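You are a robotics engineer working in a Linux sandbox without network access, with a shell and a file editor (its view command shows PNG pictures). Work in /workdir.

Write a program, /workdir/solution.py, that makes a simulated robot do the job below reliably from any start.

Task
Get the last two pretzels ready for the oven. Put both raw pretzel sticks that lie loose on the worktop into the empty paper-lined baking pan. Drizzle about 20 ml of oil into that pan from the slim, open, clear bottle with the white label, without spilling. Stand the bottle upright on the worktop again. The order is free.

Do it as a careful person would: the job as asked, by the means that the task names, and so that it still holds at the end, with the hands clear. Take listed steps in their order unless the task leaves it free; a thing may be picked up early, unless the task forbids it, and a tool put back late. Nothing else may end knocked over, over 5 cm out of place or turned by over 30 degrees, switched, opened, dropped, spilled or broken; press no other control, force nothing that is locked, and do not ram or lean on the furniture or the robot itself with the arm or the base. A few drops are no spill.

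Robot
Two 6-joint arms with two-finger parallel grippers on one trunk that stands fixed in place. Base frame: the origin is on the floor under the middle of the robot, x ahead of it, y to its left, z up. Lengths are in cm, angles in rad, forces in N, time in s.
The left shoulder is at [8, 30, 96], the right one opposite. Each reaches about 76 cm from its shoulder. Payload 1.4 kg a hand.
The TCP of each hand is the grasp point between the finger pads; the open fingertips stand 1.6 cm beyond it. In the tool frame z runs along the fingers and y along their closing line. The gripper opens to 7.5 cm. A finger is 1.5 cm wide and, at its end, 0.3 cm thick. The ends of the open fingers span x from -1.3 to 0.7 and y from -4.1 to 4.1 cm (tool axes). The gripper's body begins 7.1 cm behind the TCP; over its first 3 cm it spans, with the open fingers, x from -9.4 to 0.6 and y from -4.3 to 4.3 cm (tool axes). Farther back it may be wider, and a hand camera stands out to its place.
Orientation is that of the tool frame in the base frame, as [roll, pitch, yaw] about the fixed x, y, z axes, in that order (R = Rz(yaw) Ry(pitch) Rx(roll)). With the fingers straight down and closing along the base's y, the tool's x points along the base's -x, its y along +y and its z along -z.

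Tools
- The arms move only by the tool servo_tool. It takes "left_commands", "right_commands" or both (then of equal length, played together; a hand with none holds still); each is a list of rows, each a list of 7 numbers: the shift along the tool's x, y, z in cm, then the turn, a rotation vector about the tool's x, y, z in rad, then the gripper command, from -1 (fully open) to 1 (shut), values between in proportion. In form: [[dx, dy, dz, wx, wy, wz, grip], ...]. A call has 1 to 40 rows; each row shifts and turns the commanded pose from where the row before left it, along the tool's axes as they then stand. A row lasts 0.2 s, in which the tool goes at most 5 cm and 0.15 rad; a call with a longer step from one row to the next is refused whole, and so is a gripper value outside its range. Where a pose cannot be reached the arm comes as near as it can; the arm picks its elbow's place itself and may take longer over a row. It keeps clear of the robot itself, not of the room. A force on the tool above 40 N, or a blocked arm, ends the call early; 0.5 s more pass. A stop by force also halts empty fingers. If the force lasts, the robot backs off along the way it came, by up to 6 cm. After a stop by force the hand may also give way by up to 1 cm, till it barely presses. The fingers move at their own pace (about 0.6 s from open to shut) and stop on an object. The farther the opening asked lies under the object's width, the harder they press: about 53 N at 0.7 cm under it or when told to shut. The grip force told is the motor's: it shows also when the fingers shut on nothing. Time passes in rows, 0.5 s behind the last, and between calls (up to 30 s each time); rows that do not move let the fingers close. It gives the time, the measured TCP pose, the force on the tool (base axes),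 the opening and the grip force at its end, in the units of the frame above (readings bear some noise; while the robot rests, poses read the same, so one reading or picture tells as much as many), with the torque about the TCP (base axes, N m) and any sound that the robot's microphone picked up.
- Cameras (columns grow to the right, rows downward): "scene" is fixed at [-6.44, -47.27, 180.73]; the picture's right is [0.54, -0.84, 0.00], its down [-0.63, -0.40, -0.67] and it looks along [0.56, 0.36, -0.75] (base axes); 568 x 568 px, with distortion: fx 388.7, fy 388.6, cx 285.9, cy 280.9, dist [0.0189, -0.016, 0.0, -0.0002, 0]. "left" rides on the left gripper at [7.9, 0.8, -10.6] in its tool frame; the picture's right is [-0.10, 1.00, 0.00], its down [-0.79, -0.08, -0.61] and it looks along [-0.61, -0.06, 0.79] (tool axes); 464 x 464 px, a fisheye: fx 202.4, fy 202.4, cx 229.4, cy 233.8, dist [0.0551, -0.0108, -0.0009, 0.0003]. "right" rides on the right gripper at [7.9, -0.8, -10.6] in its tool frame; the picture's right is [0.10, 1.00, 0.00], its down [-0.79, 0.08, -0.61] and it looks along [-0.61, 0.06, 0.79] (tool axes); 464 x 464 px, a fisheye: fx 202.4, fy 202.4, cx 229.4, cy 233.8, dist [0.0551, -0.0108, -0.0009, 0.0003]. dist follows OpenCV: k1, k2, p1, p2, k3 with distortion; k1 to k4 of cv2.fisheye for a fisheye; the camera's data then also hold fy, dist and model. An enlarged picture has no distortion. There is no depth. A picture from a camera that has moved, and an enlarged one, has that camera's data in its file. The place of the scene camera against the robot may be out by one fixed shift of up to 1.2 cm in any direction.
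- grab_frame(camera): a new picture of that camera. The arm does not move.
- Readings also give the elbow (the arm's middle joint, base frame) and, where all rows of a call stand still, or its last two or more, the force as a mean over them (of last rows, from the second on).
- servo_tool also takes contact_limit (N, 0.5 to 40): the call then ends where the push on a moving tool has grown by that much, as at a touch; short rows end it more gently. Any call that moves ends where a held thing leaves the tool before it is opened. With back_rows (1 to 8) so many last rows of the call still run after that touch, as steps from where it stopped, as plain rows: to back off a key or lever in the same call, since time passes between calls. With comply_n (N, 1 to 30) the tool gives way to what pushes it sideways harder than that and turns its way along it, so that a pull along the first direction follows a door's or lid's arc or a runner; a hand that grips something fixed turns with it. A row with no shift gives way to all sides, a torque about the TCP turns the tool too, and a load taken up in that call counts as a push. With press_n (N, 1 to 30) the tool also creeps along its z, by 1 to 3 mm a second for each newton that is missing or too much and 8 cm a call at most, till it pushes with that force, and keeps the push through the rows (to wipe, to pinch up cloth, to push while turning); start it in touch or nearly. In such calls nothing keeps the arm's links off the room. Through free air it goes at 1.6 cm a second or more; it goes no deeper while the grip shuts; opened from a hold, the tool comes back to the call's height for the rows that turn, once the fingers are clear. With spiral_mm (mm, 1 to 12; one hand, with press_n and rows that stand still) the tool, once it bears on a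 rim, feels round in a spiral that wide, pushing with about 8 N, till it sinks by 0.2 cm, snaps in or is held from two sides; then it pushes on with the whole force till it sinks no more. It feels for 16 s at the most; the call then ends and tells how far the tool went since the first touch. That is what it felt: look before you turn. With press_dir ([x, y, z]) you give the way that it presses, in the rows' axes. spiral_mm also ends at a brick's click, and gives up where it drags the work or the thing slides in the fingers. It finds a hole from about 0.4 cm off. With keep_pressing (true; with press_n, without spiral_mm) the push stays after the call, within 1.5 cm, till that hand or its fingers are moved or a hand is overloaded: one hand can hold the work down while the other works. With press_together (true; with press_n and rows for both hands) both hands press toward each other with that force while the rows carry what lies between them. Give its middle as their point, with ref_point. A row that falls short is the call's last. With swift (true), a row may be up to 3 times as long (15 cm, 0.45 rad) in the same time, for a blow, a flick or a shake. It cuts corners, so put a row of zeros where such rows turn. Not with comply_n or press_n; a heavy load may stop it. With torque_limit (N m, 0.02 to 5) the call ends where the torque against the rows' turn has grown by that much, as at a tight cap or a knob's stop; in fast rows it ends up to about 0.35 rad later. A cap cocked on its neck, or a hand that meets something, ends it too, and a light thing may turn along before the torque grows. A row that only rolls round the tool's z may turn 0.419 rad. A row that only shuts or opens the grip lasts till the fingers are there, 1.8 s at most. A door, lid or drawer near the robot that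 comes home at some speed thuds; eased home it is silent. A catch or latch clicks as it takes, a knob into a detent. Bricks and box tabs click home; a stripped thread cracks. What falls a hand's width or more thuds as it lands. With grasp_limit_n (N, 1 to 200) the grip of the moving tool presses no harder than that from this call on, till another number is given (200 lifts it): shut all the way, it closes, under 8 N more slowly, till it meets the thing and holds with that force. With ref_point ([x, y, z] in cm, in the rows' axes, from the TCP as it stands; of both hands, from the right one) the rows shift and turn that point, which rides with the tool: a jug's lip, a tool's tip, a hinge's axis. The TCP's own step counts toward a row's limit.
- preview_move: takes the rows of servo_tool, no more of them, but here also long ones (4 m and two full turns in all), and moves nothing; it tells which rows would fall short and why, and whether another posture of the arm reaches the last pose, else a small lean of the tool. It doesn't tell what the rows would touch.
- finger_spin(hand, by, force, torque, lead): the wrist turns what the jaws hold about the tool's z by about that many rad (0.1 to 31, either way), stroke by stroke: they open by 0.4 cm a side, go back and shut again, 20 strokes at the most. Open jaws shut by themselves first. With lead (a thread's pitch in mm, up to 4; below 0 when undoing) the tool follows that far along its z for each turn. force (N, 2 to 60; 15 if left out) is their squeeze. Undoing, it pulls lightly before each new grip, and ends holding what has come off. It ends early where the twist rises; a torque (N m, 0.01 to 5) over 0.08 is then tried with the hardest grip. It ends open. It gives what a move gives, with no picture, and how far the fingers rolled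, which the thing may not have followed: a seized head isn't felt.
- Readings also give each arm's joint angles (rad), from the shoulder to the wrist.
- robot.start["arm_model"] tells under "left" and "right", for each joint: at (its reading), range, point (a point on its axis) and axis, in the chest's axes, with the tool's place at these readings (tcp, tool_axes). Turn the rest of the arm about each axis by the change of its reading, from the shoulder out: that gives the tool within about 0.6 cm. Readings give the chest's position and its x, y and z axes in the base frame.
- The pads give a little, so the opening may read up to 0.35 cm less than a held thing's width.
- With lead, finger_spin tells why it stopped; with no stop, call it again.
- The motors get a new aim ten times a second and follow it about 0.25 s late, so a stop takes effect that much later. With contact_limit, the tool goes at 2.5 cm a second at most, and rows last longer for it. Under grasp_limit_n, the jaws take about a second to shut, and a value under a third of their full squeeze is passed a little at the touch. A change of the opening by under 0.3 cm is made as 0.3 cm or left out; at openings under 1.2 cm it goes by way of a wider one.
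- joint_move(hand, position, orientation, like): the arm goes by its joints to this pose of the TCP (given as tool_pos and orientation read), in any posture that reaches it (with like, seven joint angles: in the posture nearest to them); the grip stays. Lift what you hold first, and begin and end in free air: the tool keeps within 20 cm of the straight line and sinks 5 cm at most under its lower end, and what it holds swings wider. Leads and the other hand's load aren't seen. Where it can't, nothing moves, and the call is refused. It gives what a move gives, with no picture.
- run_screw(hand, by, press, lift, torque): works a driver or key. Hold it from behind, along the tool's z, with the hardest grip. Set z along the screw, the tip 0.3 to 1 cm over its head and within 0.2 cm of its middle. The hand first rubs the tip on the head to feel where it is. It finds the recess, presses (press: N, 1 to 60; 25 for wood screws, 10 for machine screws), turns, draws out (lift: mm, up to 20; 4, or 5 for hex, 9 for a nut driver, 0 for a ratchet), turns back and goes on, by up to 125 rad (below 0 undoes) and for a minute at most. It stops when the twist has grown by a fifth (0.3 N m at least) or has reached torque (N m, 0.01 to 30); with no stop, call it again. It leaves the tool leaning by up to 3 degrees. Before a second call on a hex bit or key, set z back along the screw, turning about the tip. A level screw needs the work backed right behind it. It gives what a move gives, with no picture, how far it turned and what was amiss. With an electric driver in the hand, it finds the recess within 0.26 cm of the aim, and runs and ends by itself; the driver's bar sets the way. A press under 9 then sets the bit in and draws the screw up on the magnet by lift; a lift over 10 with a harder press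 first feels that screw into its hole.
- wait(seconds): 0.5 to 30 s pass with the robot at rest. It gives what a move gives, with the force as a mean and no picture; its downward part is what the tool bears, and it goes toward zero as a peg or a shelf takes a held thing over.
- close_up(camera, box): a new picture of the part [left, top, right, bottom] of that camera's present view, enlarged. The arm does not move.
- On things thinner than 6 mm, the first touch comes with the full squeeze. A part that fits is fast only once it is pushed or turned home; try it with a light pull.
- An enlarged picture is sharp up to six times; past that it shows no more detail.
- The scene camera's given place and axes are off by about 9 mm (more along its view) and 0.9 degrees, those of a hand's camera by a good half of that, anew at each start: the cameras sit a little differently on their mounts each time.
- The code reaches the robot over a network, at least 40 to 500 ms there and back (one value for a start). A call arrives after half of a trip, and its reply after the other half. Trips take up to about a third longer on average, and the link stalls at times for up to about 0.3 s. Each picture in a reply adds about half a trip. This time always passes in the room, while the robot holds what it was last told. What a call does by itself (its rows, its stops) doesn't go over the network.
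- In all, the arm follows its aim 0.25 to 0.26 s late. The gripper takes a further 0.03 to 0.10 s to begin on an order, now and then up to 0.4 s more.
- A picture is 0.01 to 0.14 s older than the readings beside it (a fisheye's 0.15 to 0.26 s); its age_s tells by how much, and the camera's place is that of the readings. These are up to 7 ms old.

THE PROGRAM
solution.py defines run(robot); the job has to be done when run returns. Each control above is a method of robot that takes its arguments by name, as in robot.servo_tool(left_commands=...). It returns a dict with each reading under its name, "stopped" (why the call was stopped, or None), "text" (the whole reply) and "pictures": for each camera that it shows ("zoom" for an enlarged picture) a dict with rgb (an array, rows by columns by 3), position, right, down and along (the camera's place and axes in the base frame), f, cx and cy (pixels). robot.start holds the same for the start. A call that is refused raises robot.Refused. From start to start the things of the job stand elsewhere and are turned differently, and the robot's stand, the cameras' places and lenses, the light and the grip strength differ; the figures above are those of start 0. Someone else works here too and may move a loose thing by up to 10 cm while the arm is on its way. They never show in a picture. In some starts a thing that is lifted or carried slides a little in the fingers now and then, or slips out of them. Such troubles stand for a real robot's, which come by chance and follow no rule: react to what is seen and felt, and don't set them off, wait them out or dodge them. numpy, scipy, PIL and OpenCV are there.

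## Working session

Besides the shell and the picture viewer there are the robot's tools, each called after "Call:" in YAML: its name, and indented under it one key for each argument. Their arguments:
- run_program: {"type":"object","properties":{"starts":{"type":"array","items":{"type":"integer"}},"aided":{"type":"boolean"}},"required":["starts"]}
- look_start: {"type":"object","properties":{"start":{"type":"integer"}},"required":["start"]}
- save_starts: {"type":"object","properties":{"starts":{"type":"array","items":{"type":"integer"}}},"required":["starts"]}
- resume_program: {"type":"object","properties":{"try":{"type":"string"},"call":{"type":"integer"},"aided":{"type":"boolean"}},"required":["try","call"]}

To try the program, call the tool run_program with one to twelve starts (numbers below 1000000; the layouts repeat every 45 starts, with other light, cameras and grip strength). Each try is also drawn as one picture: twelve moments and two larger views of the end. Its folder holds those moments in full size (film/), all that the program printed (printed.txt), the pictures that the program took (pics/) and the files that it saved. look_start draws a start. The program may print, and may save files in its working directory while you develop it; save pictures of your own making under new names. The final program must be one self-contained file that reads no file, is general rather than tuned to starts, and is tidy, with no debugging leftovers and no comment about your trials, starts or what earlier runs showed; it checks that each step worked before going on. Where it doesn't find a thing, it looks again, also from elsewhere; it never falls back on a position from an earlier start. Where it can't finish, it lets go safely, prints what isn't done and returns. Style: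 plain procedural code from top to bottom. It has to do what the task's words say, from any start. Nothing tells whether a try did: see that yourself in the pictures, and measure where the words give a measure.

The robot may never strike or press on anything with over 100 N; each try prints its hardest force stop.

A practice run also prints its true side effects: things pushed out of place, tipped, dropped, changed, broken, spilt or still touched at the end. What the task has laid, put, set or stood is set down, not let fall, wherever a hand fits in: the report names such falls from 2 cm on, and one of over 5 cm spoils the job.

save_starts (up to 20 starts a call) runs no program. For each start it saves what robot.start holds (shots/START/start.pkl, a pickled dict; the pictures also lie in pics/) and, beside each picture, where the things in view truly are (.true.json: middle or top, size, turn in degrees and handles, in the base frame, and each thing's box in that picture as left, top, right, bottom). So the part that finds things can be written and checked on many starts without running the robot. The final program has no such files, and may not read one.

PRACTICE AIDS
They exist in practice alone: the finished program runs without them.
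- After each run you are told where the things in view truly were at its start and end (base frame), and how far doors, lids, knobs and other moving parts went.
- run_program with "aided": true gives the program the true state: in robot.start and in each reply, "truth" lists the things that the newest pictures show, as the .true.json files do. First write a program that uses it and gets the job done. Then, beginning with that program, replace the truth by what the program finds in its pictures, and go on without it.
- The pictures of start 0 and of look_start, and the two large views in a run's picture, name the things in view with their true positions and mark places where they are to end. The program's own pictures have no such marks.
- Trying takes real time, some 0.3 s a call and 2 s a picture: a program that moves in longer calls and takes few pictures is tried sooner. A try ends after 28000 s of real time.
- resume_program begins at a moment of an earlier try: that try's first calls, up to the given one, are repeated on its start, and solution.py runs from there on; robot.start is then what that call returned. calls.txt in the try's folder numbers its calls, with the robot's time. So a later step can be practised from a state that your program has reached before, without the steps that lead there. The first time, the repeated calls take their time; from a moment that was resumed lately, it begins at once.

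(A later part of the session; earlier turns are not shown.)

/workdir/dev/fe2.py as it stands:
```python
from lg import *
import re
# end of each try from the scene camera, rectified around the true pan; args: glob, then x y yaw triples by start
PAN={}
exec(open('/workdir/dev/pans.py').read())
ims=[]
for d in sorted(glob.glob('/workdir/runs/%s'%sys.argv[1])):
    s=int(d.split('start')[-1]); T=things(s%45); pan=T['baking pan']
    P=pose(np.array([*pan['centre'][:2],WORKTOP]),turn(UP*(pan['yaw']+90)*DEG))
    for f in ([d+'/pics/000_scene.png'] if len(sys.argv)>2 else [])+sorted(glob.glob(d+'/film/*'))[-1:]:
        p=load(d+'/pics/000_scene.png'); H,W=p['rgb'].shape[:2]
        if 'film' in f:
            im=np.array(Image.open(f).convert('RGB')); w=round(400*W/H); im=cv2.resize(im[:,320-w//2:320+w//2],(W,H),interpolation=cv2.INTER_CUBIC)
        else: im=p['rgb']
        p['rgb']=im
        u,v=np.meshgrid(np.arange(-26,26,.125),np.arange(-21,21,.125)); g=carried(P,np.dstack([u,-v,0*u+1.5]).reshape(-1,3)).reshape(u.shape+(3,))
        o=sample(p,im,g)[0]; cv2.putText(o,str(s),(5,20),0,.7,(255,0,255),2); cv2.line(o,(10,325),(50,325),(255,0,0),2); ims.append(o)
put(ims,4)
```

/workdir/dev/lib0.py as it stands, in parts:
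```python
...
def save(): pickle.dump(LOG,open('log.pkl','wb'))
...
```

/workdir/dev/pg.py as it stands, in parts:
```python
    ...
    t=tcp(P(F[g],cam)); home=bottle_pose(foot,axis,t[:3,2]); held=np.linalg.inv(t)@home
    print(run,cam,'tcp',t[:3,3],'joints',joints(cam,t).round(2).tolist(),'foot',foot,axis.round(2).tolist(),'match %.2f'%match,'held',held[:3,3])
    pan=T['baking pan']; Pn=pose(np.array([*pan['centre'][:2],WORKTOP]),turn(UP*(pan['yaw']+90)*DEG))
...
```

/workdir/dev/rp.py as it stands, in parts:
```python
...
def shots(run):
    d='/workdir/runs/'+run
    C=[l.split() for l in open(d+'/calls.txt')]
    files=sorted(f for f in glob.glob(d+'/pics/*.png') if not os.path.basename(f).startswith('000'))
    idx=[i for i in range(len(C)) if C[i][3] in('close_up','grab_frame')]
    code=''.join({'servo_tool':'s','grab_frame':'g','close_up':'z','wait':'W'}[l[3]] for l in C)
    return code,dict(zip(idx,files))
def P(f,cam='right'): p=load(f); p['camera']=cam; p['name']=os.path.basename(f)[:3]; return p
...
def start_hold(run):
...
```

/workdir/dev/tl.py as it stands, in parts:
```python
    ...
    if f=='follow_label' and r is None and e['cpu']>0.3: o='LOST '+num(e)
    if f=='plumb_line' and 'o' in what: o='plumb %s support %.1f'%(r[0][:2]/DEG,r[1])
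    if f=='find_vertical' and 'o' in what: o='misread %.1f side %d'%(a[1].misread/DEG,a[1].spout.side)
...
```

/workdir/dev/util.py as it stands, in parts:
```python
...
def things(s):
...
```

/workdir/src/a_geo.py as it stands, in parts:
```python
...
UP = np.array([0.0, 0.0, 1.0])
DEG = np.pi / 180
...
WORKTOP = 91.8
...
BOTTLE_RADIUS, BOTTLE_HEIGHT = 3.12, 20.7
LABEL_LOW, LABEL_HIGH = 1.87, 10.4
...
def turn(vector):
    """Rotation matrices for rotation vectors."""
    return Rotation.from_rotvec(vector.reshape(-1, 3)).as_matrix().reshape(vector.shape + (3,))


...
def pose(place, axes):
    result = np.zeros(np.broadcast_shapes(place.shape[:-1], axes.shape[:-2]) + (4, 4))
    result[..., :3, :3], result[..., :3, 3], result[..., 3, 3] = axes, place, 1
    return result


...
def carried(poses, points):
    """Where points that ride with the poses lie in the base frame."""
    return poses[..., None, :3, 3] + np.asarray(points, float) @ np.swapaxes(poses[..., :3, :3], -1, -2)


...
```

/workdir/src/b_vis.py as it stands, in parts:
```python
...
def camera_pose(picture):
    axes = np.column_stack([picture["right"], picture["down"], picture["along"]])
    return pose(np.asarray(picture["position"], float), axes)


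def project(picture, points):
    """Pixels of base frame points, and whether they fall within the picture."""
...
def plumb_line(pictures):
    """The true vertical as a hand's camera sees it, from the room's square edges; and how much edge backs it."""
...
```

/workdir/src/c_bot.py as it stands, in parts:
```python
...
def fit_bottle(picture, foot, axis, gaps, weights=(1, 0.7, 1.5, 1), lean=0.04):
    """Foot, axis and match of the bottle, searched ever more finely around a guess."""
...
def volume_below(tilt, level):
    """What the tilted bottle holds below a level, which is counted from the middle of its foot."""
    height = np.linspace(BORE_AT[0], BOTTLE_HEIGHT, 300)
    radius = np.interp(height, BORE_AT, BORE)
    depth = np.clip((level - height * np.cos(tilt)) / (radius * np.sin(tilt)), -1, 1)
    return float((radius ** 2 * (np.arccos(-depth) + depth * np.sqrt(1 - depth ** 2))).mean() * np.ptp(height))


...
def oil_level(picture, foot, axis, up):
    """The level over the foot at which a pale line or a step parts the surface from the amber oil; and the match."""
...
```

Call:
run_program:
  starts: [214977,155973,500115,142034,774071,662636,947993,576460,98661,879673]

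```text
start 214977: the program ran to its end; ended at 277 s after 180 calls; force stops 0; side effects: none; picture: runs/049_start214977/film.png
truly, at the start (base frame, cm): pretzel stick middle [44.2, 20.9, 92.8]; baking pan middle [56.0, -8.0, 92.7], turned -90.0 degrees; pretzel stick middle [53.7, 18.7, 92.9]; oil bottle middle [56.5, -37.5, 102.1], turned -86.0 degrees; worktop top [69.0, -59.0, 91.8], turned -90.0 degrees; oil bottle cap middle [52.0, -50.0, 92.5], turned -90.0 degrees; cutlery drawer middle [57.5, -37.2, 77.0], slid to 0.0 (shut 0.0, open 40.0); gap cover strip middle [60.1, 35.2, 91.2], turned -90.0 degrees; utensil drawer middle [57.4, 10.6, 77.0], slid to 0.0 (shut 0.0, open 40.0); pastry brush middle [65.0, -52.0, 92.4], turned -86.0 degrees; parchment sheet middle [56.6, -7.4, 92.7], its own corners [[36.3, 5.9, 94.0], [36.5, -20.8, 93.9], [76.7, -20.9, 94.0], [76.7, 5.9, 94.6]], 99% lying open; ramekin middle [71.0, -35.0, 94.1], turned -90.0 degrees
truly, at the end (base frame, cm): pretzel stick middle [49.6, -8.1, 93.3]; baking pan middle [56.0, -8.0, 92.7], turned -90.0 degrees; pretzel stick middle [55.9, -7.6, 93.4]; oil bottle middle [57.9, -37.5, 102.1], turned -85.0 degrees; worktop top [69.0, -59.0, 91.8], turned -90.0 degrees; oil bottle cap middle [52.0, -50.0, 92.5], turned -90.0 degrees; gap cover strip middle [60.1, 35.2, 91.2], turned -90.0 degrees; parchment sheet middle [53.9, -6.9, 92.8], its own corners [[34.2, 7.0, 95.3], [33.8, -19.8, 95.3], [73.9, -20.8, 92.2], [74.6, 5.7, 93.9]], 99% lying open
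truly, parts that move: cutlery drawer slides from 0 (shut) to 400 (open) mm: 0 at the start, 0 to 0 on the way, 0 at the end; utensil drawer slides from 0 (shut) to 400 (open) mm: 0 at the start, 0 to 0 on the way, 0 at the end; corn starch box flap turns from 0 (shut) to 170 (open) degrees: 100 at the start, 100 to 100 on the way, 100 at the end; baking soda box flap turns from 0 (shut) to 170 (open) degrees: 84 at the start, 84 to 84 on the way, 84 at the end
Sticks laid in the pan: 2. Oil poured: 19.3 ml.

start 155973: the program ran to its end; ended at 337 s after 212 calls; force stops 0; side effects: none; picture: runs/049_start155973/film.png
truly, at the start (base frame, cm): pretzel stick middle [44.2, 10.9, 92.8]; baking pan middle [56.0, -18.0, 92.7], turned -90.0 degrees; pretzel stick middle [53.7, 8.7, 92.9]; oil bottle middle [57.0, -41.0, 102.1], turned -51.0 degrees; worktop top [69.0, -69.0, 91.8], turned -90.0 degrees; gap cover strip middle [60.1, 25.2, 91.2], turned -90.0 degrees; oil bottle cap middle [52.0, -60.0, 92.5], turned -90.0 degrees; cutlery drawer middle [57.5, -47.2, 77.0], slid to 0.0 (shut 0.0, open 40.0); parchment sheet middle [56.6, -17.4, 92.7], its own corners [[36.3, -4.1, 94.0], [36.5, -30.8, 93.9], [76.7, -30.9, 94.0], [76.7, -4.1, 94.6]], 99% lying open
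truly, at the end (base frame, cm): pretzel stick middle [63.8, -24.4, 93.5]; baking pan middle [56.0, -18.0, 92.7], turned -90.0 degrees; pretzel stick middle [55.4, -18.0, 93.7]; oil bottle middle [58.3, -41.1, 102.1], turned -40.0 degrees; worktop top [69.0, -69.0, 91.8], turned -90.0 degrees; parchment sheet middle [56.0, -16.6, 92.8], its own corners [[35.5, -3.5, 94.3], [36.3, -30.2, 94.2], [76.1, -29.9, 93.8], [76.2, -3.1, 94.5]], 98% lying open; hood light switch middle [53.6, 44.1, 151.4], turned to 10.0 degrees (shut -10.0, open 10.0); gap cover strip middle [60.1, 25.2, 91.2], turned -90.0 degrees
truly, parts that move: cutlery drawer slides from 0 (shut) to 400 (open) mm: 0 at the start, 0 to 0 on the way, 0 at the end; hood light switch turns from -10 (shut) to 10 (open) degrees: 10 at the start, 10 to 10 on the way, 10 at the end; utensil drawer slides from 0 (shut) to 400 (open) mm: 0 at the start, 0 to 0 on the way, 0 at the end; baking soda box flap turns from 0 (shut) to 170 (open) degrees: 84 at the start, 84 to 84 on the way, 84 at the end; right front burner knob turns from 0 (shut) to 290 (open) degrees: 0 at the start, 0 to 0 on the way, 0 at the end; corn starch box flap turns from 0 (shut) to 170 (open) degrees: 100 at the start, 100 to 100 on the way, 100 at the end
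Sticks laid in the pan: 2. Oil poured: 19.5 ml.

start 500115: the program ran to its end; ended at 348 s after 236 calls; force stops 0; side effects: none; picture: runs/049_start500115/film.png
truly, at the start (base frame, cm): pretzel stick middle [49.2, 5.9, 92.8]; baking pan middle [55.5, -24.9, 92.7], turned 90.0 degrees; pretzel stick middle [58.7, 3.7, 92.9]; oil bottle middle [47.6, -49.6, 102.1], turned -139.0 degrees; worktop top [74.0, -74.0, 91.8], turned -90.0 degrees; gap cover strip middle [65.1, 20.2, 91.2], turned -90.0 degrees; parchment sheet middle [54.9, -25.5, 92.7], its own corners [[75.2, -38.8, 93.9], [75.0, -12.1, 93.9], [34.9, -12.0, 94.0], [34.7, -38.7, 94.6]], 99% lying open; oil bottle cap middle [57.0, -65.0, 92.5], turned -90.0 degrees
truly, at the end (base frame, cm): pretzel stick middle [59.8, -28.3, 93.3]; baking pan middle [55.5, -24.9, 92.7], turned 90.0 degrees; pretzel stick middle [52.0, -22.6, 93.4]; oil bottle middle [48.5, -50.3, 102.1], turned -140.0 degrees; worktop top [74.0, -74.0, 91.8], turned -90.0 degrees; parchment sheet middle [55.0, -25.4, 92.7], its own corners [[75.0, -39.2, 94.2], [75.3, -12.5, 94.1], [35.5, -11.4, 94.7], [34.7, -38.2, 94.8]], 99% lying open; hood light switch middle [58.6, 39.1, 151.4], turned to 10.0 degrees (shut -10.0, open 10.0)
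truly, parts that move: hood light switch turns from -10 (shut) to 10 (open) degrees: 10 at the start, 10 to 10 on the way, 10 at the end; utensil drawer slides from 0 (shut) to 400 (open) mm: 0 at the start, 0 to 0 on the way, 0 at the end; right front burner knob turns from 0 (shut) to 290 (open) degrees: 0 at the start, 0 to 0 on the way, 0 at the end; corn starch box flap turns from 0 (shut) to 170 (open) degrees: 100 at the start, 100 to 100 on the way, 100 at the end; cutlery drawer slides from 0 (shut) to 400 (open) mm: 0 at the start, 0 to 0 on the way, 0 at the end; baking soda box flap turns from 0 (shut) to 170 (open) degrees: 84 at the start, 84 to 84 on the way, 84 at the end
Sticks laid in the pan: 2. Oil poured: 20.2 ml.

start 142034: the program ran to its end; ended at 389 s after 203 calls; force stops 0; side effects: none; picture: runs/049_start142034/film.png
truly, at the start (base frame, cm): pretzel stick middle [49.2, 5.9, 92.8]; baking pan middle [58.4, -26.8, 92.7], turned 84.0 degrees; pretzel stick middle [58.7, 3.7, 92.9]; oil bottle middle [58.3, -58.3, 102.1], turned -106.0 degrees; worktop top [74.0, -74.0, 91.8], turned -90.0 degrees; gap cover strip middle [65.1, 20.2, 91.2], turned -90.0 degrees; oil bottle cap middle [57.0, -65.0, 92.5], turned -90.0 degrees; parchment sheet middle [57.7, -27.3, 92.7], its own corners [[76.5, -42.8, 93.9], [79.1, -16.2, 94.0], [39.3, -11.7, 94.0], [36.3, -38.3, 94.6]], 100% lying open
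truly, at the end (base frame, cm): pretzel stick middle [60.5, -24.3, 93.3]; baking pan middle [58.4, -26.8, 92.7], turned 84.0 degrees; pretzel stick middle [60.3, -29.3, 93.4]; oil bottle middle [59.5, -59.2, 102.1], turned -101.0 degrees; worktop top [74.0, -74.0, 91.8], turned -90.0 degrees; parchment sheet middle [55.5, -24.9, 93.1], its own corners [[75.8, -38.4, 92.7], [75.8, -11.8, 93.8], [35.9, -11.3, 95.8], [35.1, -38.0, 94.0]], 99% lying open
truly, parts that move: utensil drawer slides from 0 (shut) to 400 (open) mm: 0 at the start, 0 to 0 on the way, 0 at the end; corn starch box flap turns from 0 (shut) to 170 (open) degrees: 100 at the start, 100 to 100 on the way, 100 at the end; baking soda box flap turns from 0 (shut) to 170 (open) degrees: 84 at the start, 84 to 84 on the way, 84 at the end; cutlery drawer slides from 0 (shut) to 400 (open) mm: 0 at the start, 0 to 0 on the way, 0 at the end; right front burner knob turns from 0 (shut) to 290 (open) degrees: 0 at the start, 0 to 0 on the way, 0 at the end; linen drawer slides from 0 (shut) to 400 (open) mm: 0 at the start, 0 to 0 on the way, 0 at the end
Sticks laid in the pan: 2. Oil poured: 19.4 ml.

start 774071: the program ran to its end; ended at 343 s after 189 calls; force stops 0; side effects: none; picture: runs/049_start774071/film.png
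truly, at the start (base frame, cm): pretzel stick middle [44.2, 10.9, 92.8]; baking pan middle [56.0, -18.0, 92.7], turned -90.0 degrees; pretzel stick middle [53.7, 8.7, 92.9]; oil bottle middle [51.5, -37.6, 102.1], turned -9.0 degrees; gap cover strip middle [60.1, 25.2, 91.2], turned -90.0 degrees; oil bottle cap middle [52.0, -60.0, 92.5], turned -90.0 degrees; cutlery drawer middle [57.5, -47.2, 77.0], slid to 0.0 (shut 0.0, open 40.0)
truly, at the end (base frame, cm): pretzel stick middle [65.9, -17.9, 93.5]; baking pan middle [56.0, -18.0, 92.7], turned -90.0 degrees; pretzel stick middle [50.4, -17.7, 93.4]; oil bottle middle [52.9, -38.0, 102.1], turned -9.0 degrees; worktop top [69.0, -69.0, 91.8], turned -90.0 degrees; parchment sheet middle [56.7, -17.6, 92.7], its own corners [[36.4, -4.1, 94.0], [36.6, -30.8, 93.9], [76.7, -31.1, 93.9], [76.6, -4.3, 94.8]], 99% lying open; gap cover strip middle [60.1, 25.2, 91.2], turned -90.0 degrees; hood light switch middle [53.6, 44.1, 151.4], turned to 10.0 degrees (shut -10.0, open 10.0)
truly, parts that move: cutlery drawer slides from 0 (shut) to 400 (open) mm: 0 at the start, 0 to 0 on the way, 0 at the end; utensil drawer slides from 0 (shut) to 400 (open) mm: 0 at the start, 0 to 0 on the way, 0 at the end; right front burner knob turns from 0 (shut) to 290 (open) degrees: 0 at the start, 0 to 0 on the way, 0 at the end; corn starch box flap turns from 0 (shut) to 170 (open) degrees: 100 at the start, 100 to 100 on the way, 100 at the end; baking soda box flap turns from 0 (shut) to 170 (open) degrees: 84 at the start, 84 to 84 on the way, 84 at the end; hood light switch turns from -10 (shut) to 10 (open) degrees: 10 at the start, 10 to 10 on the way, 10 at the end
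Sticks laid in the pan: 2. Oil poured: 20.7 ml.

start 662636: the program ran to its end; ended at 313 s after 176 calls; force stops 0; side effects: none; picture: runs/049_start662636/film.png
truly, at the start (base frame, cm): pretzel stick middle [39.2, 25.9, 92.8]; baking pan middle [47.6, -1.6, 92.7], turned -100.0 degrees; pretzel stick middle [48.7, 23.7, 92.9]; oil bottle middle [52.1, -33.2, 102.1], turned 21.0 degrees; oil bottle cap middle [47.0, -45.0, 92.5], turned -90.0 degrees; gap cover strip middle [55.1, 40.2, 91.2], turned -90.0 degrees; utensil drawer middle [52.4, 15.6, 77.0], slid to 0.0 (shut 0.0, open 40.0); parchment sheet middle [48.3, -1.1, 92.7], its own corners [[30.7, 15.5, 94.1], [26.2, -10.8, 93.9], [65.7, -17.8, 94.0], [70.4, 8.5, 94.6]], 100% lying open; pastry brush middle [60.0, -47.0, 92.4], turned -86.0 degrees; cutlery drawer middle [52.5, -32.2, 77.0], slid to 0.0 (shut 0.0, open 40.0)
truly, at the end (base frame, cm): pretzel stick middle [40.8, -3.1, 93.3]; baking pan middle [47.6, -1.6, 92.7], turned -100.0 degrees; pretzel stick middle [53.5, 0.1, 93.4]; oil bottle middle [53.5, -33.5, 102.1], turned 21.0 degrees; worktop top [64.0, -54.0, 91.8], turned -90.0 degrees; oil bottle cap middle [47.0, -45.0, 92.5], turned -90.0 degrees; gap cover strip middle [55.1, 40.2, 91.2], turned -90.0 degrees; parchment sheet middle [47.7, -1.0, 92.7], its own corners [[30.2, 15.6, 94.4], [25.8, -10.8, 94.2], [65.2, -17.6, 93.9], [69.9, 8.7, 94.3]], 100% lying open
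truly, parts that move: utensil drawer slides from 0 (shut) to 400 (open) mm: 0 at the start, 0 to 0 on the way, 0 at the end; cutlery drawer slides from 0 (shut) to 400 (open) mm: 0 at the start, 0 to 0 on the way, 0 at the end; corn starch box flap turns from 0 (shut) to 170 (open) degrees: 100 at the start, 100 to 100 on the way, 100 at the end; baking soda box flap turns from 0 (shut) to 170 (open) degrees: 84 at the start, 84 to 84 on the way, 84 at the end
Sticks laid in the pan: 2. Oil poured: 20.3 ml.

start 947993: the program ran to its end; ended at 287 s after 187 calls; force stops 0; side effects: none; picture: runs/049_start947993/film.png
truly, at the start (base frame, cm): pretzel stick middle [44.2, 10.9, 92.8]; baking pan middle [54.8, -19.2, 92.7], turned 86.0 degrees; pretzel stick middle [53.7, 8.7, 92.9]; oil bottle middle [42.6, -48.7, 102.1], turned 56.0 degrees; worktop top [69.0, -69.0, 91.8], turned -90.0 degrees; gap cover strip middle [60.1, 25.2, 91.2], turned -90.0 degrees; oil bottle cap middle [52.0, -60.0, 92.5], turned -90.0 degrees; parchment sheet middle [54.2, -19.7, 92.7], its own corners [[73.7, -34.3, 94.0], [75.0, -7.6, 93.9], [35.0, -5.1, 94.0], [33.2, -31.8, 94.6]], 99% lying open; cutlery drawer middle [57.5, -47.2, 77.0], slid to 0.0 (shut 0.0, open 40.0)
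truly, at the end (base frame, cm): pretzel stick middle [60.1, -15.2, 93.3]; baking pan middle [54.8, -19.2, 92.7], turned 86.0 degrees; pretzel stick middle [47.4, -16.7, 93.4]; oil bottle middle [43.8, -49.3, 102.1], turned 56.0 degrees; worktop top [69.0, -69.0, 91.8], turned -90.0 degrees; parchment sheet middle [52.2, -19.5, 92.8], its own corners [[71.0, -34.8, 94.3], [73.8, -8.4, 92.2], [33.4, -4.1, 93.6], [30.6, -30.7, 95.0]], 100% lying open; gap cover strip middle [60.1, 25.2, 91.2], turned -90.0 degrees; hood light switch middle [53.6, 44.1, 151.4], turned to 10.0 degrees (shut -10.0, open 10.0)
truly, parts that move: cutlery drawer slides from 0 (shut) to 400 (open) mm: 0 at the start, 0 to 0 on the way, 0 at the end; hood light switch turns from -10 (shut) to 10 (open) degrees: 10 at the start, 10 to 10 on the way, 10 at the end; utensil drawer slides from 0 (shut) to 400 (open) mm: 0 at the start, 0 to 0 on the way, 0 at the end; corn starch box flap turns from 0 (shut) to 170 (open) degrees: 100 at the start, 100 to 100 on the way, 100 at the end; baking soda box flap turns from 0 (shut) to 170 (open) degrees: 84 at the start, 84 to 84 on the way, 84 at the end
Sticks laid in the pan: 2. Oil poured: 19.4 ml.

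start 576460: the program ran to its end; ended at 330 s after 221 calls; force stops 0; side effects: none; picture: runs/049_start576460/film.png
truly, at the start (base frame, cm): pretzel stick middle [44.2, 15.9, 92.8]; baking pan middle [56.0, -13.0, 92.7], turned -90.0 degrees; pretzel stick middle [53.7, 13.7, 92.9]; oil bottle middle [57.2, -37.8, 102.1], turned 81.0 degrees; worktop top [69.0, -64.0, 91.8], turned -90.0 degrees; oil bottle cap middle [52.0, -55.0, 92.5], turned -90.0 degrees; gap cover strip middle [60.1, 30.2, 91.2], turned -90.0 degrees; cutlery drawer middle [57.5, -42.2, 77.0], slid to 0.0 (shut 0.0, open 40.0); utensil drawer middle [57.4, 5.6, 77.0], slid to 0.0 (shut 0.0, open 40.0); parchment sheet middle [56.6, -12.4, 92.7], its own corners [[36.3, 0.9, 94.0], [36.5, -25.8, 93.9], [76.7, -25.9, 94.0], [76.7, 0.9, 94.6]], 99% lying open; pastry brush middle [65.0, -57.0, 92.4], turned -86.0 degrees; ramekin middle [71.0, -40.0, 94.1], turned -90.0 degrees
truly, at the end (base frame, cm): pretzel stick middle [63.8, -12.5, 93.6]; baking pan middle [56.0, -13.0, 92.7], turned -90.0 degrees; pretzel stick middle [50.2, -11.5, 93.4]; oil bottle middle [58.3, -38.4, 102.1], turned 80.0 degrees; worktop top [69.0, -64.0, 91.8], turned -90.0 degrees; gap cover strip middle [60.1, 30.2, 91.2], turned -90.0 degrees; parchment sheet middle [56.3, -11.9, 92.7], its own corners [[35.9, 1.4, 94.2], [36.4, -25.3, 94.0], [76.4, -25.3, 93.9], [76.4, 1.5, 94.5]], 100% lying open; oil bottle cap middle [52.0, -55.0, 92.5], turned -90.0 degrees
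truly, parts that move: cutlery drawer slides from 0 (shut) to 400 (open) mm: 0 at the start, 0 to 0 on the way, 0 at the end; utensil drawer slides from 0 (shut) to 400 (open) mm: 0 at the start, 0 to 0 on the way, 0 at the end; right front burner knob turns from 0 (shut) to 290 (open) degrees: 0 at the start, 0 to 0 on the way, 0 at the end; corn starch box flap turns from 0 (shut) to 170 (open) degrees: 100 at the start, 100 to 100 on the way, 100 at the end; baking soda box flap turns from 0 (shut) to 170 (open) degrees: 84 at the start, 84 to 84 on the way, 84 at the end
Sticks laid in the pan: 2. Oil poured: 19.1 ml.

start 98661: the program ran to its end; ended at 333 s after 183 calls; force stops 0; side effects: none; picture: runs/049_start98661/film.png
truly, at the start (base frame, cm): pretzel stick middle [44.2, 10.9, 92.8]; baking pan middle [51.4, -18.8, 92.7], turned -102.0 degrees; pretzel stick middle [53.7, 8.7, 92.9]; oil bottle middle [50.6, -50.0, 102.1], turned 76.0 degrees; worktop top [69.0, -69.0, 91.8], turned -90.0 degrees; parchment sheet middle [52.1, -18.4, 92.7], its own corners [[35.0, -1.1, 94.0], [29.8, -27.3, 94.0], [68.9, -35.6, 94.0], [74.6, -9.5, 94.6]], 100% lying open; cutlery drawer middle [57.5, -47.2, 77.0], slid to 0.0 (shut 0.0, open 40.0); oil bottle cap middle [52.0, -60.0, 92.5], turned -90.0 degrees; ramekin middle [71.0, -45.0, 94.1], turned -90.0 degrees; gap cover strip middle [60.1, 25.2, 91.2], turned -90.0 degrees; pastry brush middle [65.0, -62.0, 92.4], turned -86.0 degrees
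truly, at the end (base frame, cm): pretzel stick middle [60.0, -20.2, 93.3]; baking pan middle [51.4, -18.8, 92.7], turned -102.0 degrees; pretzel stick middle [46.3, -17.2, 93.4]; oil bottle middle [51.8, -50.3, 102.1], turned 81.0 degrees; worktop top [69.0, -69.0, 91.8], turned -90.0 degrees; parchment sheet middle [51.0, -18.5, 92.7], its own corners [[34.0, -1.1, 94.5], [28.8, -27.4, 94.5], [68.0, -35.8, 93.8], [73.6, -9.8, 94.2]], 99% lying open; gap cover strip middle [60.1, 25.2, 91.2], turned -90.0 degrees; hood light switch middle [53.6, 44.1, 151.4], turned to 10.0 degrees (shut -10.0, open 10.0)
truly, parts that move: cutlery drawer slides from 0 (shut) to 400 (open) mm: 0 at the start, 0 to 0 on the way, 0 at the end; utensil drawer slides from 0 (shut) to 400 (open) mm: 0 at the start, 0 to 0 on the way, 0 at the end; corn starch box flap turns from 0 (shut) to 170 (open) degrees: 100 at the start, 100 to 100 on the way, 100 at the end; baking soda box flap turns from 0 (shut) to 170 (open) degrees: 84 at the start, 84 to 84 on the way, 84 at the end; hood light switch turns from -10 (shut) to 10 (open) degrees: 10 at the start, 10 to 10 on the way, 10 at the end
Sticks laid in the pan: 2. Oil poured: 20.4 ml.

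start 879673: the program ran to its end; ended at 349 s after 192 calls; force stops 0; side effects: none; picture: runs/049_start879673/film.png
truly, at the start (base frame, cm): pretzel stick middle [39.2, 25.9, 92.8]; baking pan middle [51.0, -3.0, 92.7], turned -90.0 degrees; pretzel stick middle [48.7, 23.7, 92.9]; oil bottle middle [42.6, -32.0, 102.1], turned 3.0 degrees; worktop top [64.0, -54.0, 91.8], turned -90.0 degrees; oil bottle cap middle [47.0, -45.0, 92.5], turned -90.0 degrees; gap cover strip middle [55.1, 40.2, 91.2], turned -90.0 degrees; utensil drawer middle [52.4, 15.6, 77.0], slid to 0.0 (shut 0.0, open 40.0); pastry brush middle [60.0, -47.0, 92.4], turned -86.0 degrees; parchment sheet middle [51.6, -2.4, 92.7], its own corners [[31.3, 10.9, 94.0], [31.5, -15.8, 93.9], [71.7, -15.9, 94.0], [71.7, 10.9, 94.6]], 99% lying open; cutlery drawer middle [52.5, -32.2, 77.0], slid to 0.0 (shut 0.0, open 40.0)
truly, at the end (base frame, cm): pretzel stick middle [42.8, -3.7, 93.3]; baking pan middle [51.0, -3.0, 92.7], turned -90.0 degrees; pretzel stick middle [57.8, 1.6, 93.4]; oil bottle middle [43.9, -32.1, 102.1], turned 11.0 degrees; worktop top [64.0, -54.0, 91.8], turned -90.0 degrees; oil bottle cap middle [47.0, -45.0, 92.5], turned -90.0 degrees; gap cover strip middle [55.1, 40.2, 91.2], turned -90.0 degrees; parchment sheet middle [49.0, -3.3, 93.0], its own corners [[30.0, 11.6, 94.7], [28.7, -15.1, 96.2], [68.2, -18.0, 94.0], [70.2, 8.3, 93.8]], 99% lying open
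truly, parts that move: utensil drawer slides from 0 (shut) to 400 (open) mm: 0 at the start, 0 to 0 on the way, 0 at the end; cutlery drawer slides from 0 (shut) to 400 (open) mm: 0 at the start, 0 to 0 on the way, 0 at the end; corn starch box flap turns from 0 (shut) to 170 (open) degrees: 100 at the start, 100 to 100 on the way, 100 at the end; baking soda box flap turns from 0 (shut) to 170 (open) degrees: 84 at the start, 84 to 84 on the way, 84 at the end; right front burner knob turns from 0 (shut) to 290 (open) degrees: 0 at the start, 0 to 0 on the way, 0 at the end
Sticks laid in the pan: 2. Oil poured: 19.5 ml.
```

```bash
cd /workdir/dev; python3 fe2.py '049*' | tail -5; timeout 240 sh -c "ls ../runs | grep -E '^049_' | xargs -P 2 -n 1 python3 rp.py 1" 2>&1 | cut -c1-330
```

```text
049_start155973 1 UP 80:88.0 76:91.9 96.3 63:96.7 94.4 95.1 94.7 S(-0.2,-0.00,0.0) 93.1 87.1 86.5 84.7 S(-0.4,-0.00,0.1) 77.4 74.7 S(-0.4,-0.00,0.1) 72.1
049_start142034 1 S(-0.0,0.00,-0.0) UP 80:106.9 76:105.3 105.7 62:105.4 104.4 97.1 94.4 S(0.2,0.00,0.4) 93.2 91.5 90.6 S(1.9,0.01,0.7) 91.7 92.1 91.8 S(2.2,0.01,0.9) 91.8 90.3 89.4
049_start214977 1 UP 77:86.8 76:87.2 88.0 62:89.2 87.2 83.0 79.1 75.7 73.2 70.6 69.4 68.5
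049_start500115 1 UP 80:88.5 76:86.4 87.0 62:86.5 86.8 85.7 80.2 UP 80:89.2 76:86.5 85.0 62:83.9 85.4 85.5 84.5 83.0 80.3 77.8 75.9 74.5 S(0.0,-0.00,0.0) 72.4 71.0
049_start576460 1 UP 80:86.4 75:84.8 83.5 62:83.6 84.4 84.4 82.3 77.0 72.6 70.9 69.0 67.2 66.1 65.9 65.2 65.4
049_start662636 1 UP 80:32.6 76:37.5 46.3 62:51.5 38.8 34.4 31.5 30.2 29.2 28.0 25.2
049_start774071 1 UP 80:89.0 76:87.6 87.5 62:88.0 87.0 83.0 78.3 76.0 73.6 71.2 69.5 69.3 S(0.1,0.00,0.0) 66.8 65.6
049_start947993 1 UP 79:80.8 75:80.1 81.2 61:81.2 80.4 80.0 76.1 71.3 69.4 66.8 64.6 64.3 63.2 S(0.0,-0.00,0.0) 62.0
049_start879673 1 UP 80:101.4 76:100.7 101.7 62:101.8 100.2 97.4 88.6 86.3 S(0.2,0.00,-0.0) 87.2 S(-0.0,0.00,-0.1) 87.0 85.8 S(-0.0,0.00,-0.1) 83.6 82.5
049_start98661 1 UP 80:80.6 76:79.8 S(0.0,0.00,0.0) 80.4 62:80.7 79.6 76.6 69.8 68.4 66.5 65.3 64.0 62.7 60.7 58.8 S(0.0,0.00,0.0)
```

View /tmp/m.png

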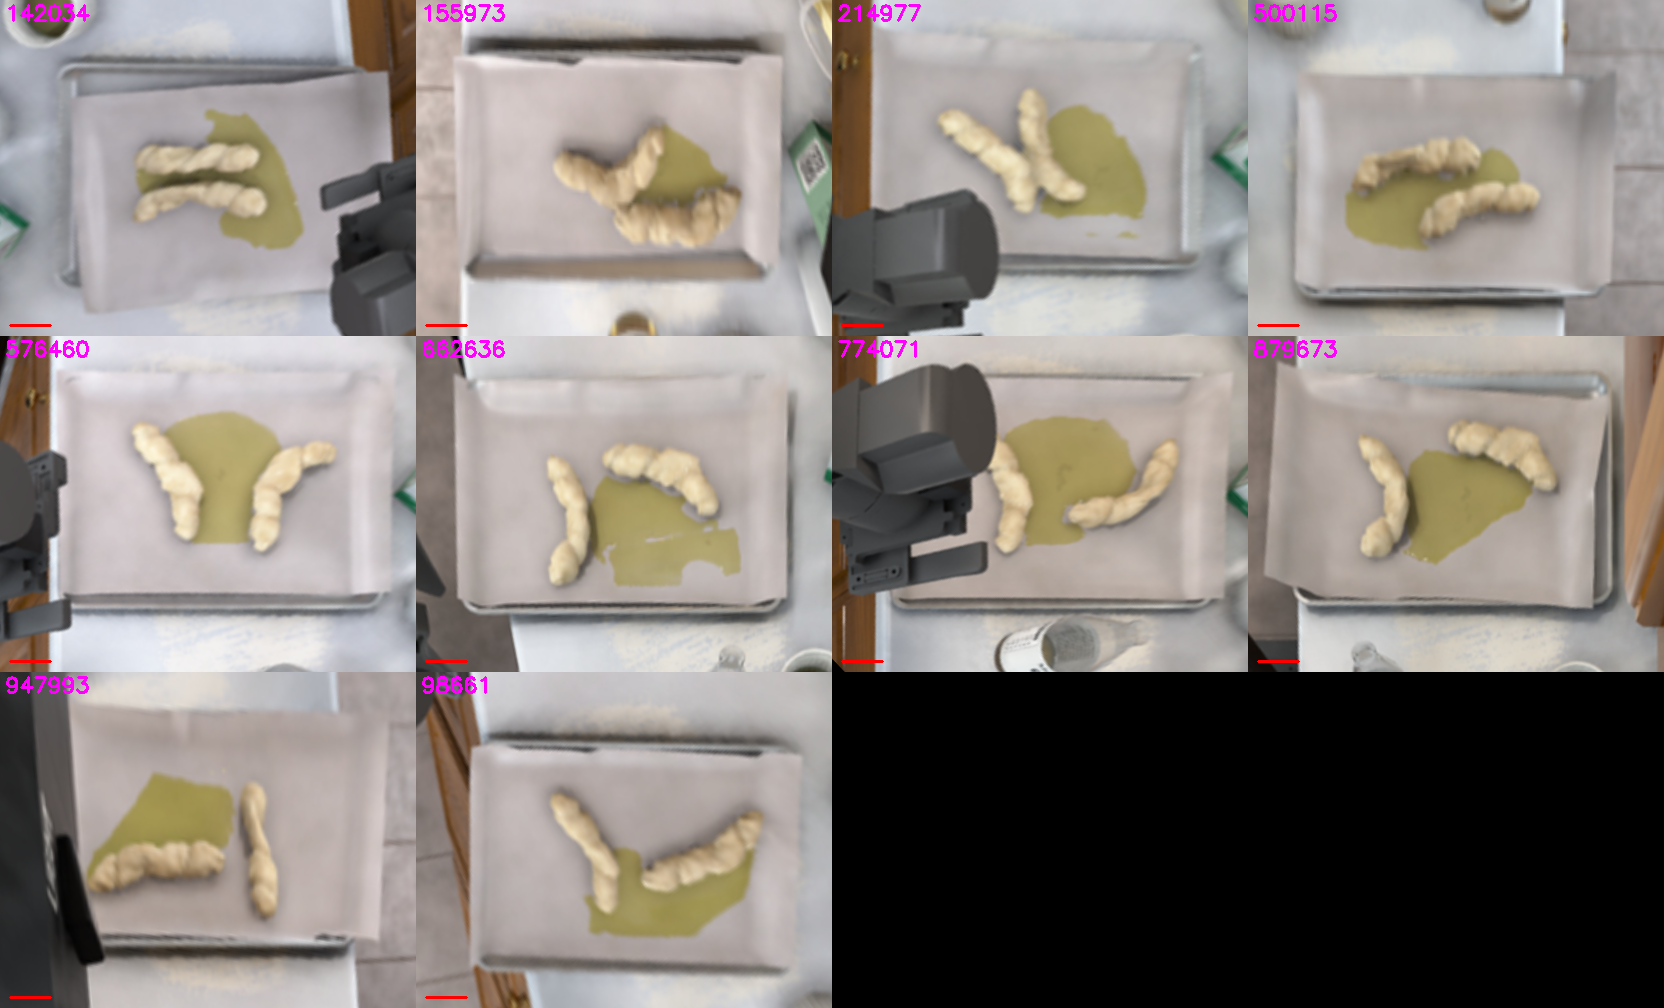

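```bash
cd /workdir/dev; cat fe2.py | head -30; cat > /tmp/q3.py <<'E'
import sys; sys.path.insert(0,'/workdir/dev')
from rp import *
from PIL import Image
ims=[]
for s in (155973,662636,142034):
    run='049_start%d'%s; code,F=shots(run)
    W=[i for i in sorted(F) if code[i]=='z' and code[i-1]=='W']
    pan=things(s%45)['baking pan']; Pn=pose(np.array([*pan['centre'][:2],WORKTOP]),turn(UP*(pan['yaw']+90)*DEG))
    for i in (W[0],W[2],W[-1]): ims.append(np.array(Image.open(F[i]).convert('RGB').resize((380,380))))
    G=[i for i in sorted(F) if code[i]=='g']
    for i in G[-2:]:
        ims.append(np.array(Image.open(F[i]).convert('RGB').resize((380,380))))
m=np.vstack([np.hstack(ims[k:k+5]) for k in range(0,15,5)]); Image.fromarray(m).save('/tmp/m.png')
E
python3 /tmp/q3.py
```

```text
from lg import *
import re
# end of each try from the scene camera, rectified around the true pan; args: glob, then x y yaw triples by start
PAN={}
exec(open('/workdir/dev/pans.py').read())
ims=[]
for d in sorted(glob.glob('/workdir/runs/%s'%sys.argv[1])):
    s=int(d.split('start')[-1]); T=things(s%45); pan=T['baking pan']
    P=pose(np.array([*pan['centre'][:2],WORKTOP]),turn(UP*(pan['yaw']+90)*DEG))
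    for f in ([d+'/pics/000_scene.png'] if len(sys.argv)>2 else [])+sorted(glob.glob(d+'/film/*'))[-1:]:
        p=load(d+'/pics/000_scene.png'); H,W=p['rgb'].shape[:2]
        if 'film' in f:
            im=np.array(Image.open(f).convert('RGB')); w=round(400*W/H); im=cv2.resize(im[:,320-w//2:320+w//2],(W,H),interpolation=cv2.INTER_CUBIC)
        else: im=p['rgb']
        p['rgb']=im
        u,v=np.meshgrid(np.arange(-26,26,.125),np.arange(-21,21,.125)); g=carried(P,np.dstack([u,-v,0*u+1.5]).reshape(-1,3)).reshape(u.shape+(3,))
        o=sample(p,im,g)[0]; cv2.putText(o,str(s),(5,20),0,.7,(255,0,255),2); cv2.line(o,(10,325),(50,325),(255,0,0),2); ims.append(o)
put(ims,4)
```

View /tmp/m.png

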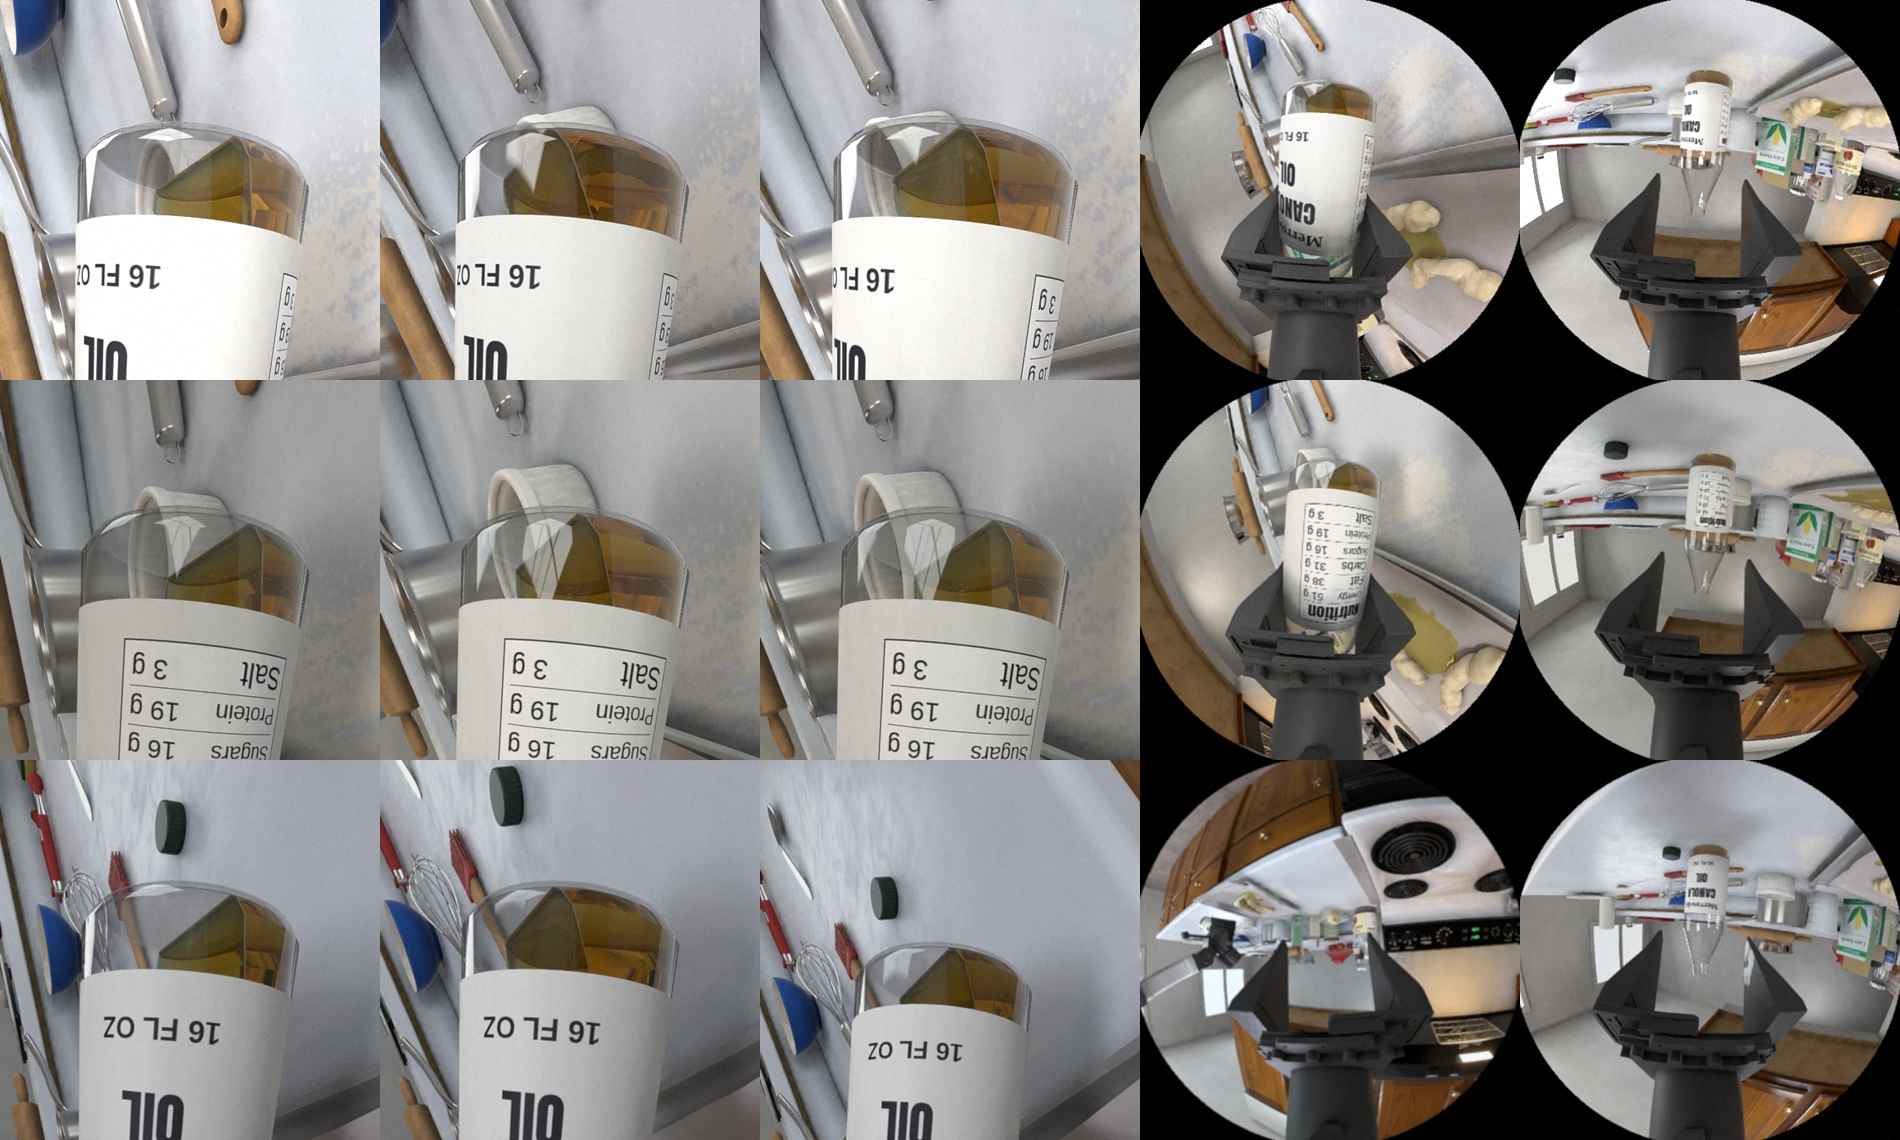

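View /workdir/runs/049_start155973/film.png

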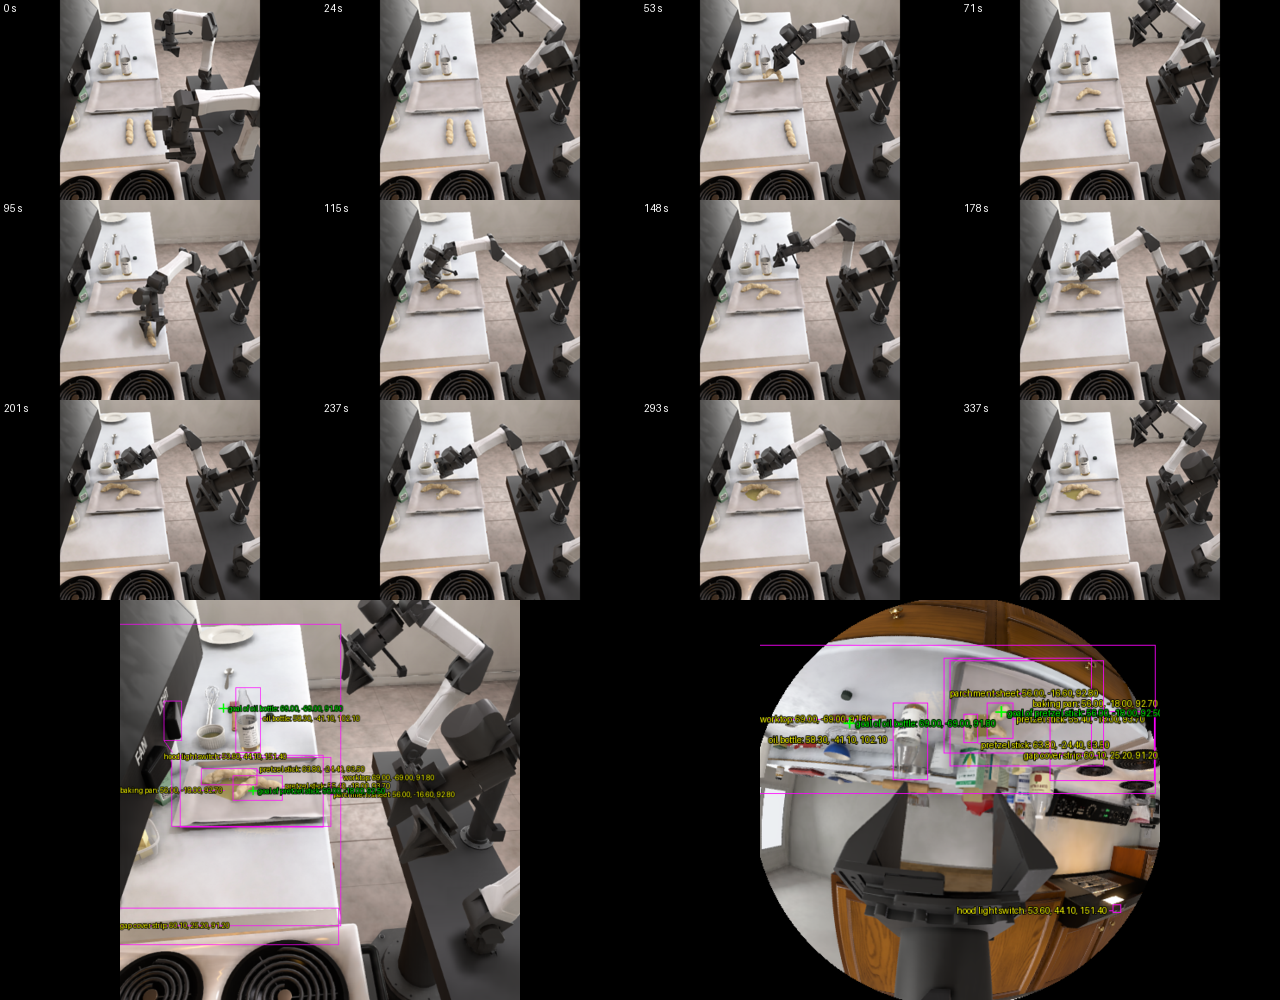

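```bash
cd /workdir/dev; cat > /tmp/q4.py <<'E'
import sys; sys.path.insert(0,'/workdir/dev')
from rp import *
ims=[]
for s in (662636,155973):
    run='049_start%d'%s
    code,F,cam,first,pic,home,match,tz=start_hold(run)
    print(run,'home',home[:3,3].round(2),home[:3,2].round(3),'match %.2f'%match)
    i=[i for i in sorted(F) if code[i:i+3] in('gsW','gWz') and code[i-4:i+1]=='gsgsg'][0]
    up,sup=plumb_line([P(F[i-2],cam),P(F[i],cam)]); print(' up',up.round(3),'support %.1f'%sup)
    W=[i for i in sorted(F) if code[i]=='z' and code[i-1]=='W']
    for i in W[:5]+W[-2:]:
        p=P(F[i],cam); b=camera_pose(p)@np.linalg.inv(camera_pose(pic))@home
        level,m=oil_level(p,b[:3,3],b[:3,2],up); t=np.arccos(b[:3,2]@up)
        f,a,mm=fit_bottle(p,b[:3,3],b[:3,2],(0.6,0.25,0.1,0.04),(1,0,1.5,0),0.06)
        l2,m2=oil_level(p,f,a,up); t2=np.arccos(a@up)
        print('  tilt %.1f vol %.1f m %.2f | refit d %s m %.2f tilt %.1f vol %.1f m %.2f'%(t/DEG,volume_below(t,level),m,(f-b[:3,3]).round(2),mm,t2/DEG,volume_below(t2,l2),m2),flush=True)
        if s==662636 and i in (W[0],W[2],W[-1]):
            o=p['rgb'].copy(); th=np.linspace(0,2*np.pi,60)
            for z in (0.1,LABEL_LOW):
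                for q in project(p,carried(b,np.column_stack([BOTTLE_RADIUS*np.cos(th),BOTTLE_RADIUS*np.sin(th),z+0*th])))[0]: cv2.circle(o,tuple(int(x) for x in q),2,(255,0,0),-1)
            ims.append(o)
put(ims,3)
E
timeout 150 python3 /tmp/q4.py
```

```text
049_start662636 home [ 52.5 -34.1  93. ] [0. 0. 1.] match 0.67
 up [0.2 0.  1. ] support 3.4
  tilt 79.8 vol 32.6 m 0.65 | refit d [ 9.  -1.8 -7.4] m 0.35 tilt 75.4 vol 73.5 m 0.55
  tilt 75.8 vol 37.5 m 0.71 | refit d [ 7.3 -1.  -6.5] m 0.39 tilt 71.6 vol 82.9 m 0.62
  tilt 68.2 vol 46.3 m 0.81 | refit d [ 9.9 -0.2 -8.1] m 0.36 tilt 63.2 vol 116.9 m 0.60
  tilt 62.0 vol 51.5 m 0.87 | refit d [10.5  0.1 -7.6] m 0.41 tilt 59.4 vol 109.2 m 0.76
  tilt 69.5 vol 38.8 m 0.76 | refit d [ 7.5 -0.4 -6.6] m 0.39 tilt 65.2 vol 85.3 m 0.74
  tilt 69.5 vol 28.0 m 0.68 | refit d [ 7.7 -0.3 -6.7] m 0.38 tilt 65.4 vol 61.7 m 0.58
  tilt 70.0 vol 25.2 m 0.66 | refit d [ 7.9 -0.4 -6.7] m 0.39 tilt 66.0 vol 54.5 m 0.54
049_start155973 home [ 57.4 -41.2  92.9] [ 0. -0.  1.] match 0.54
 up [-0.1 -0.   1. ] support 4.7
  tilt 80.4 vol 88.0 m 0.71 | refit d [12.1 -4.9 -9.8] m 0.35 tilt 75.8 vol 182.6 m 0.70
  tilt 75.7 vol 91.9 m 0.56 | refit d [10.7 -3.7 -8.4] m 0.37 tilt 71.8 vol 187.2 m 0.41
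  tilt 67.9 vol 96.3 m 0.72 | refit d [11.7 -2.6 -8.6] m 0.36 tilt 63.0 vol 22.2 m 0.11
  tilt 62.8 vol 96.7 m 0.56 | refit d [12.5 -2.2 -8.8] m 0.37 tilt 59.3 vol 60.0 m 0.10
  tilt 70.7 vol 94.4 m 0.71 | refit d [ 6.8 -2.9 -3.9] m 0.39 tilt 71.6 vol 89.3 m 0.72
  tilt 69.8 vol 71.2 m 0.67 | refit d [11.3 -2.7 -8.8] m 0.38 tilt 67.2 vol 159.5 m 0.26
  tilt 69.6 vol 68.9 m 0.73 | refit d [10.5 -2.4 -8.3] m 0.39 tilt 66.7 vol 156.2 m 0.26
```

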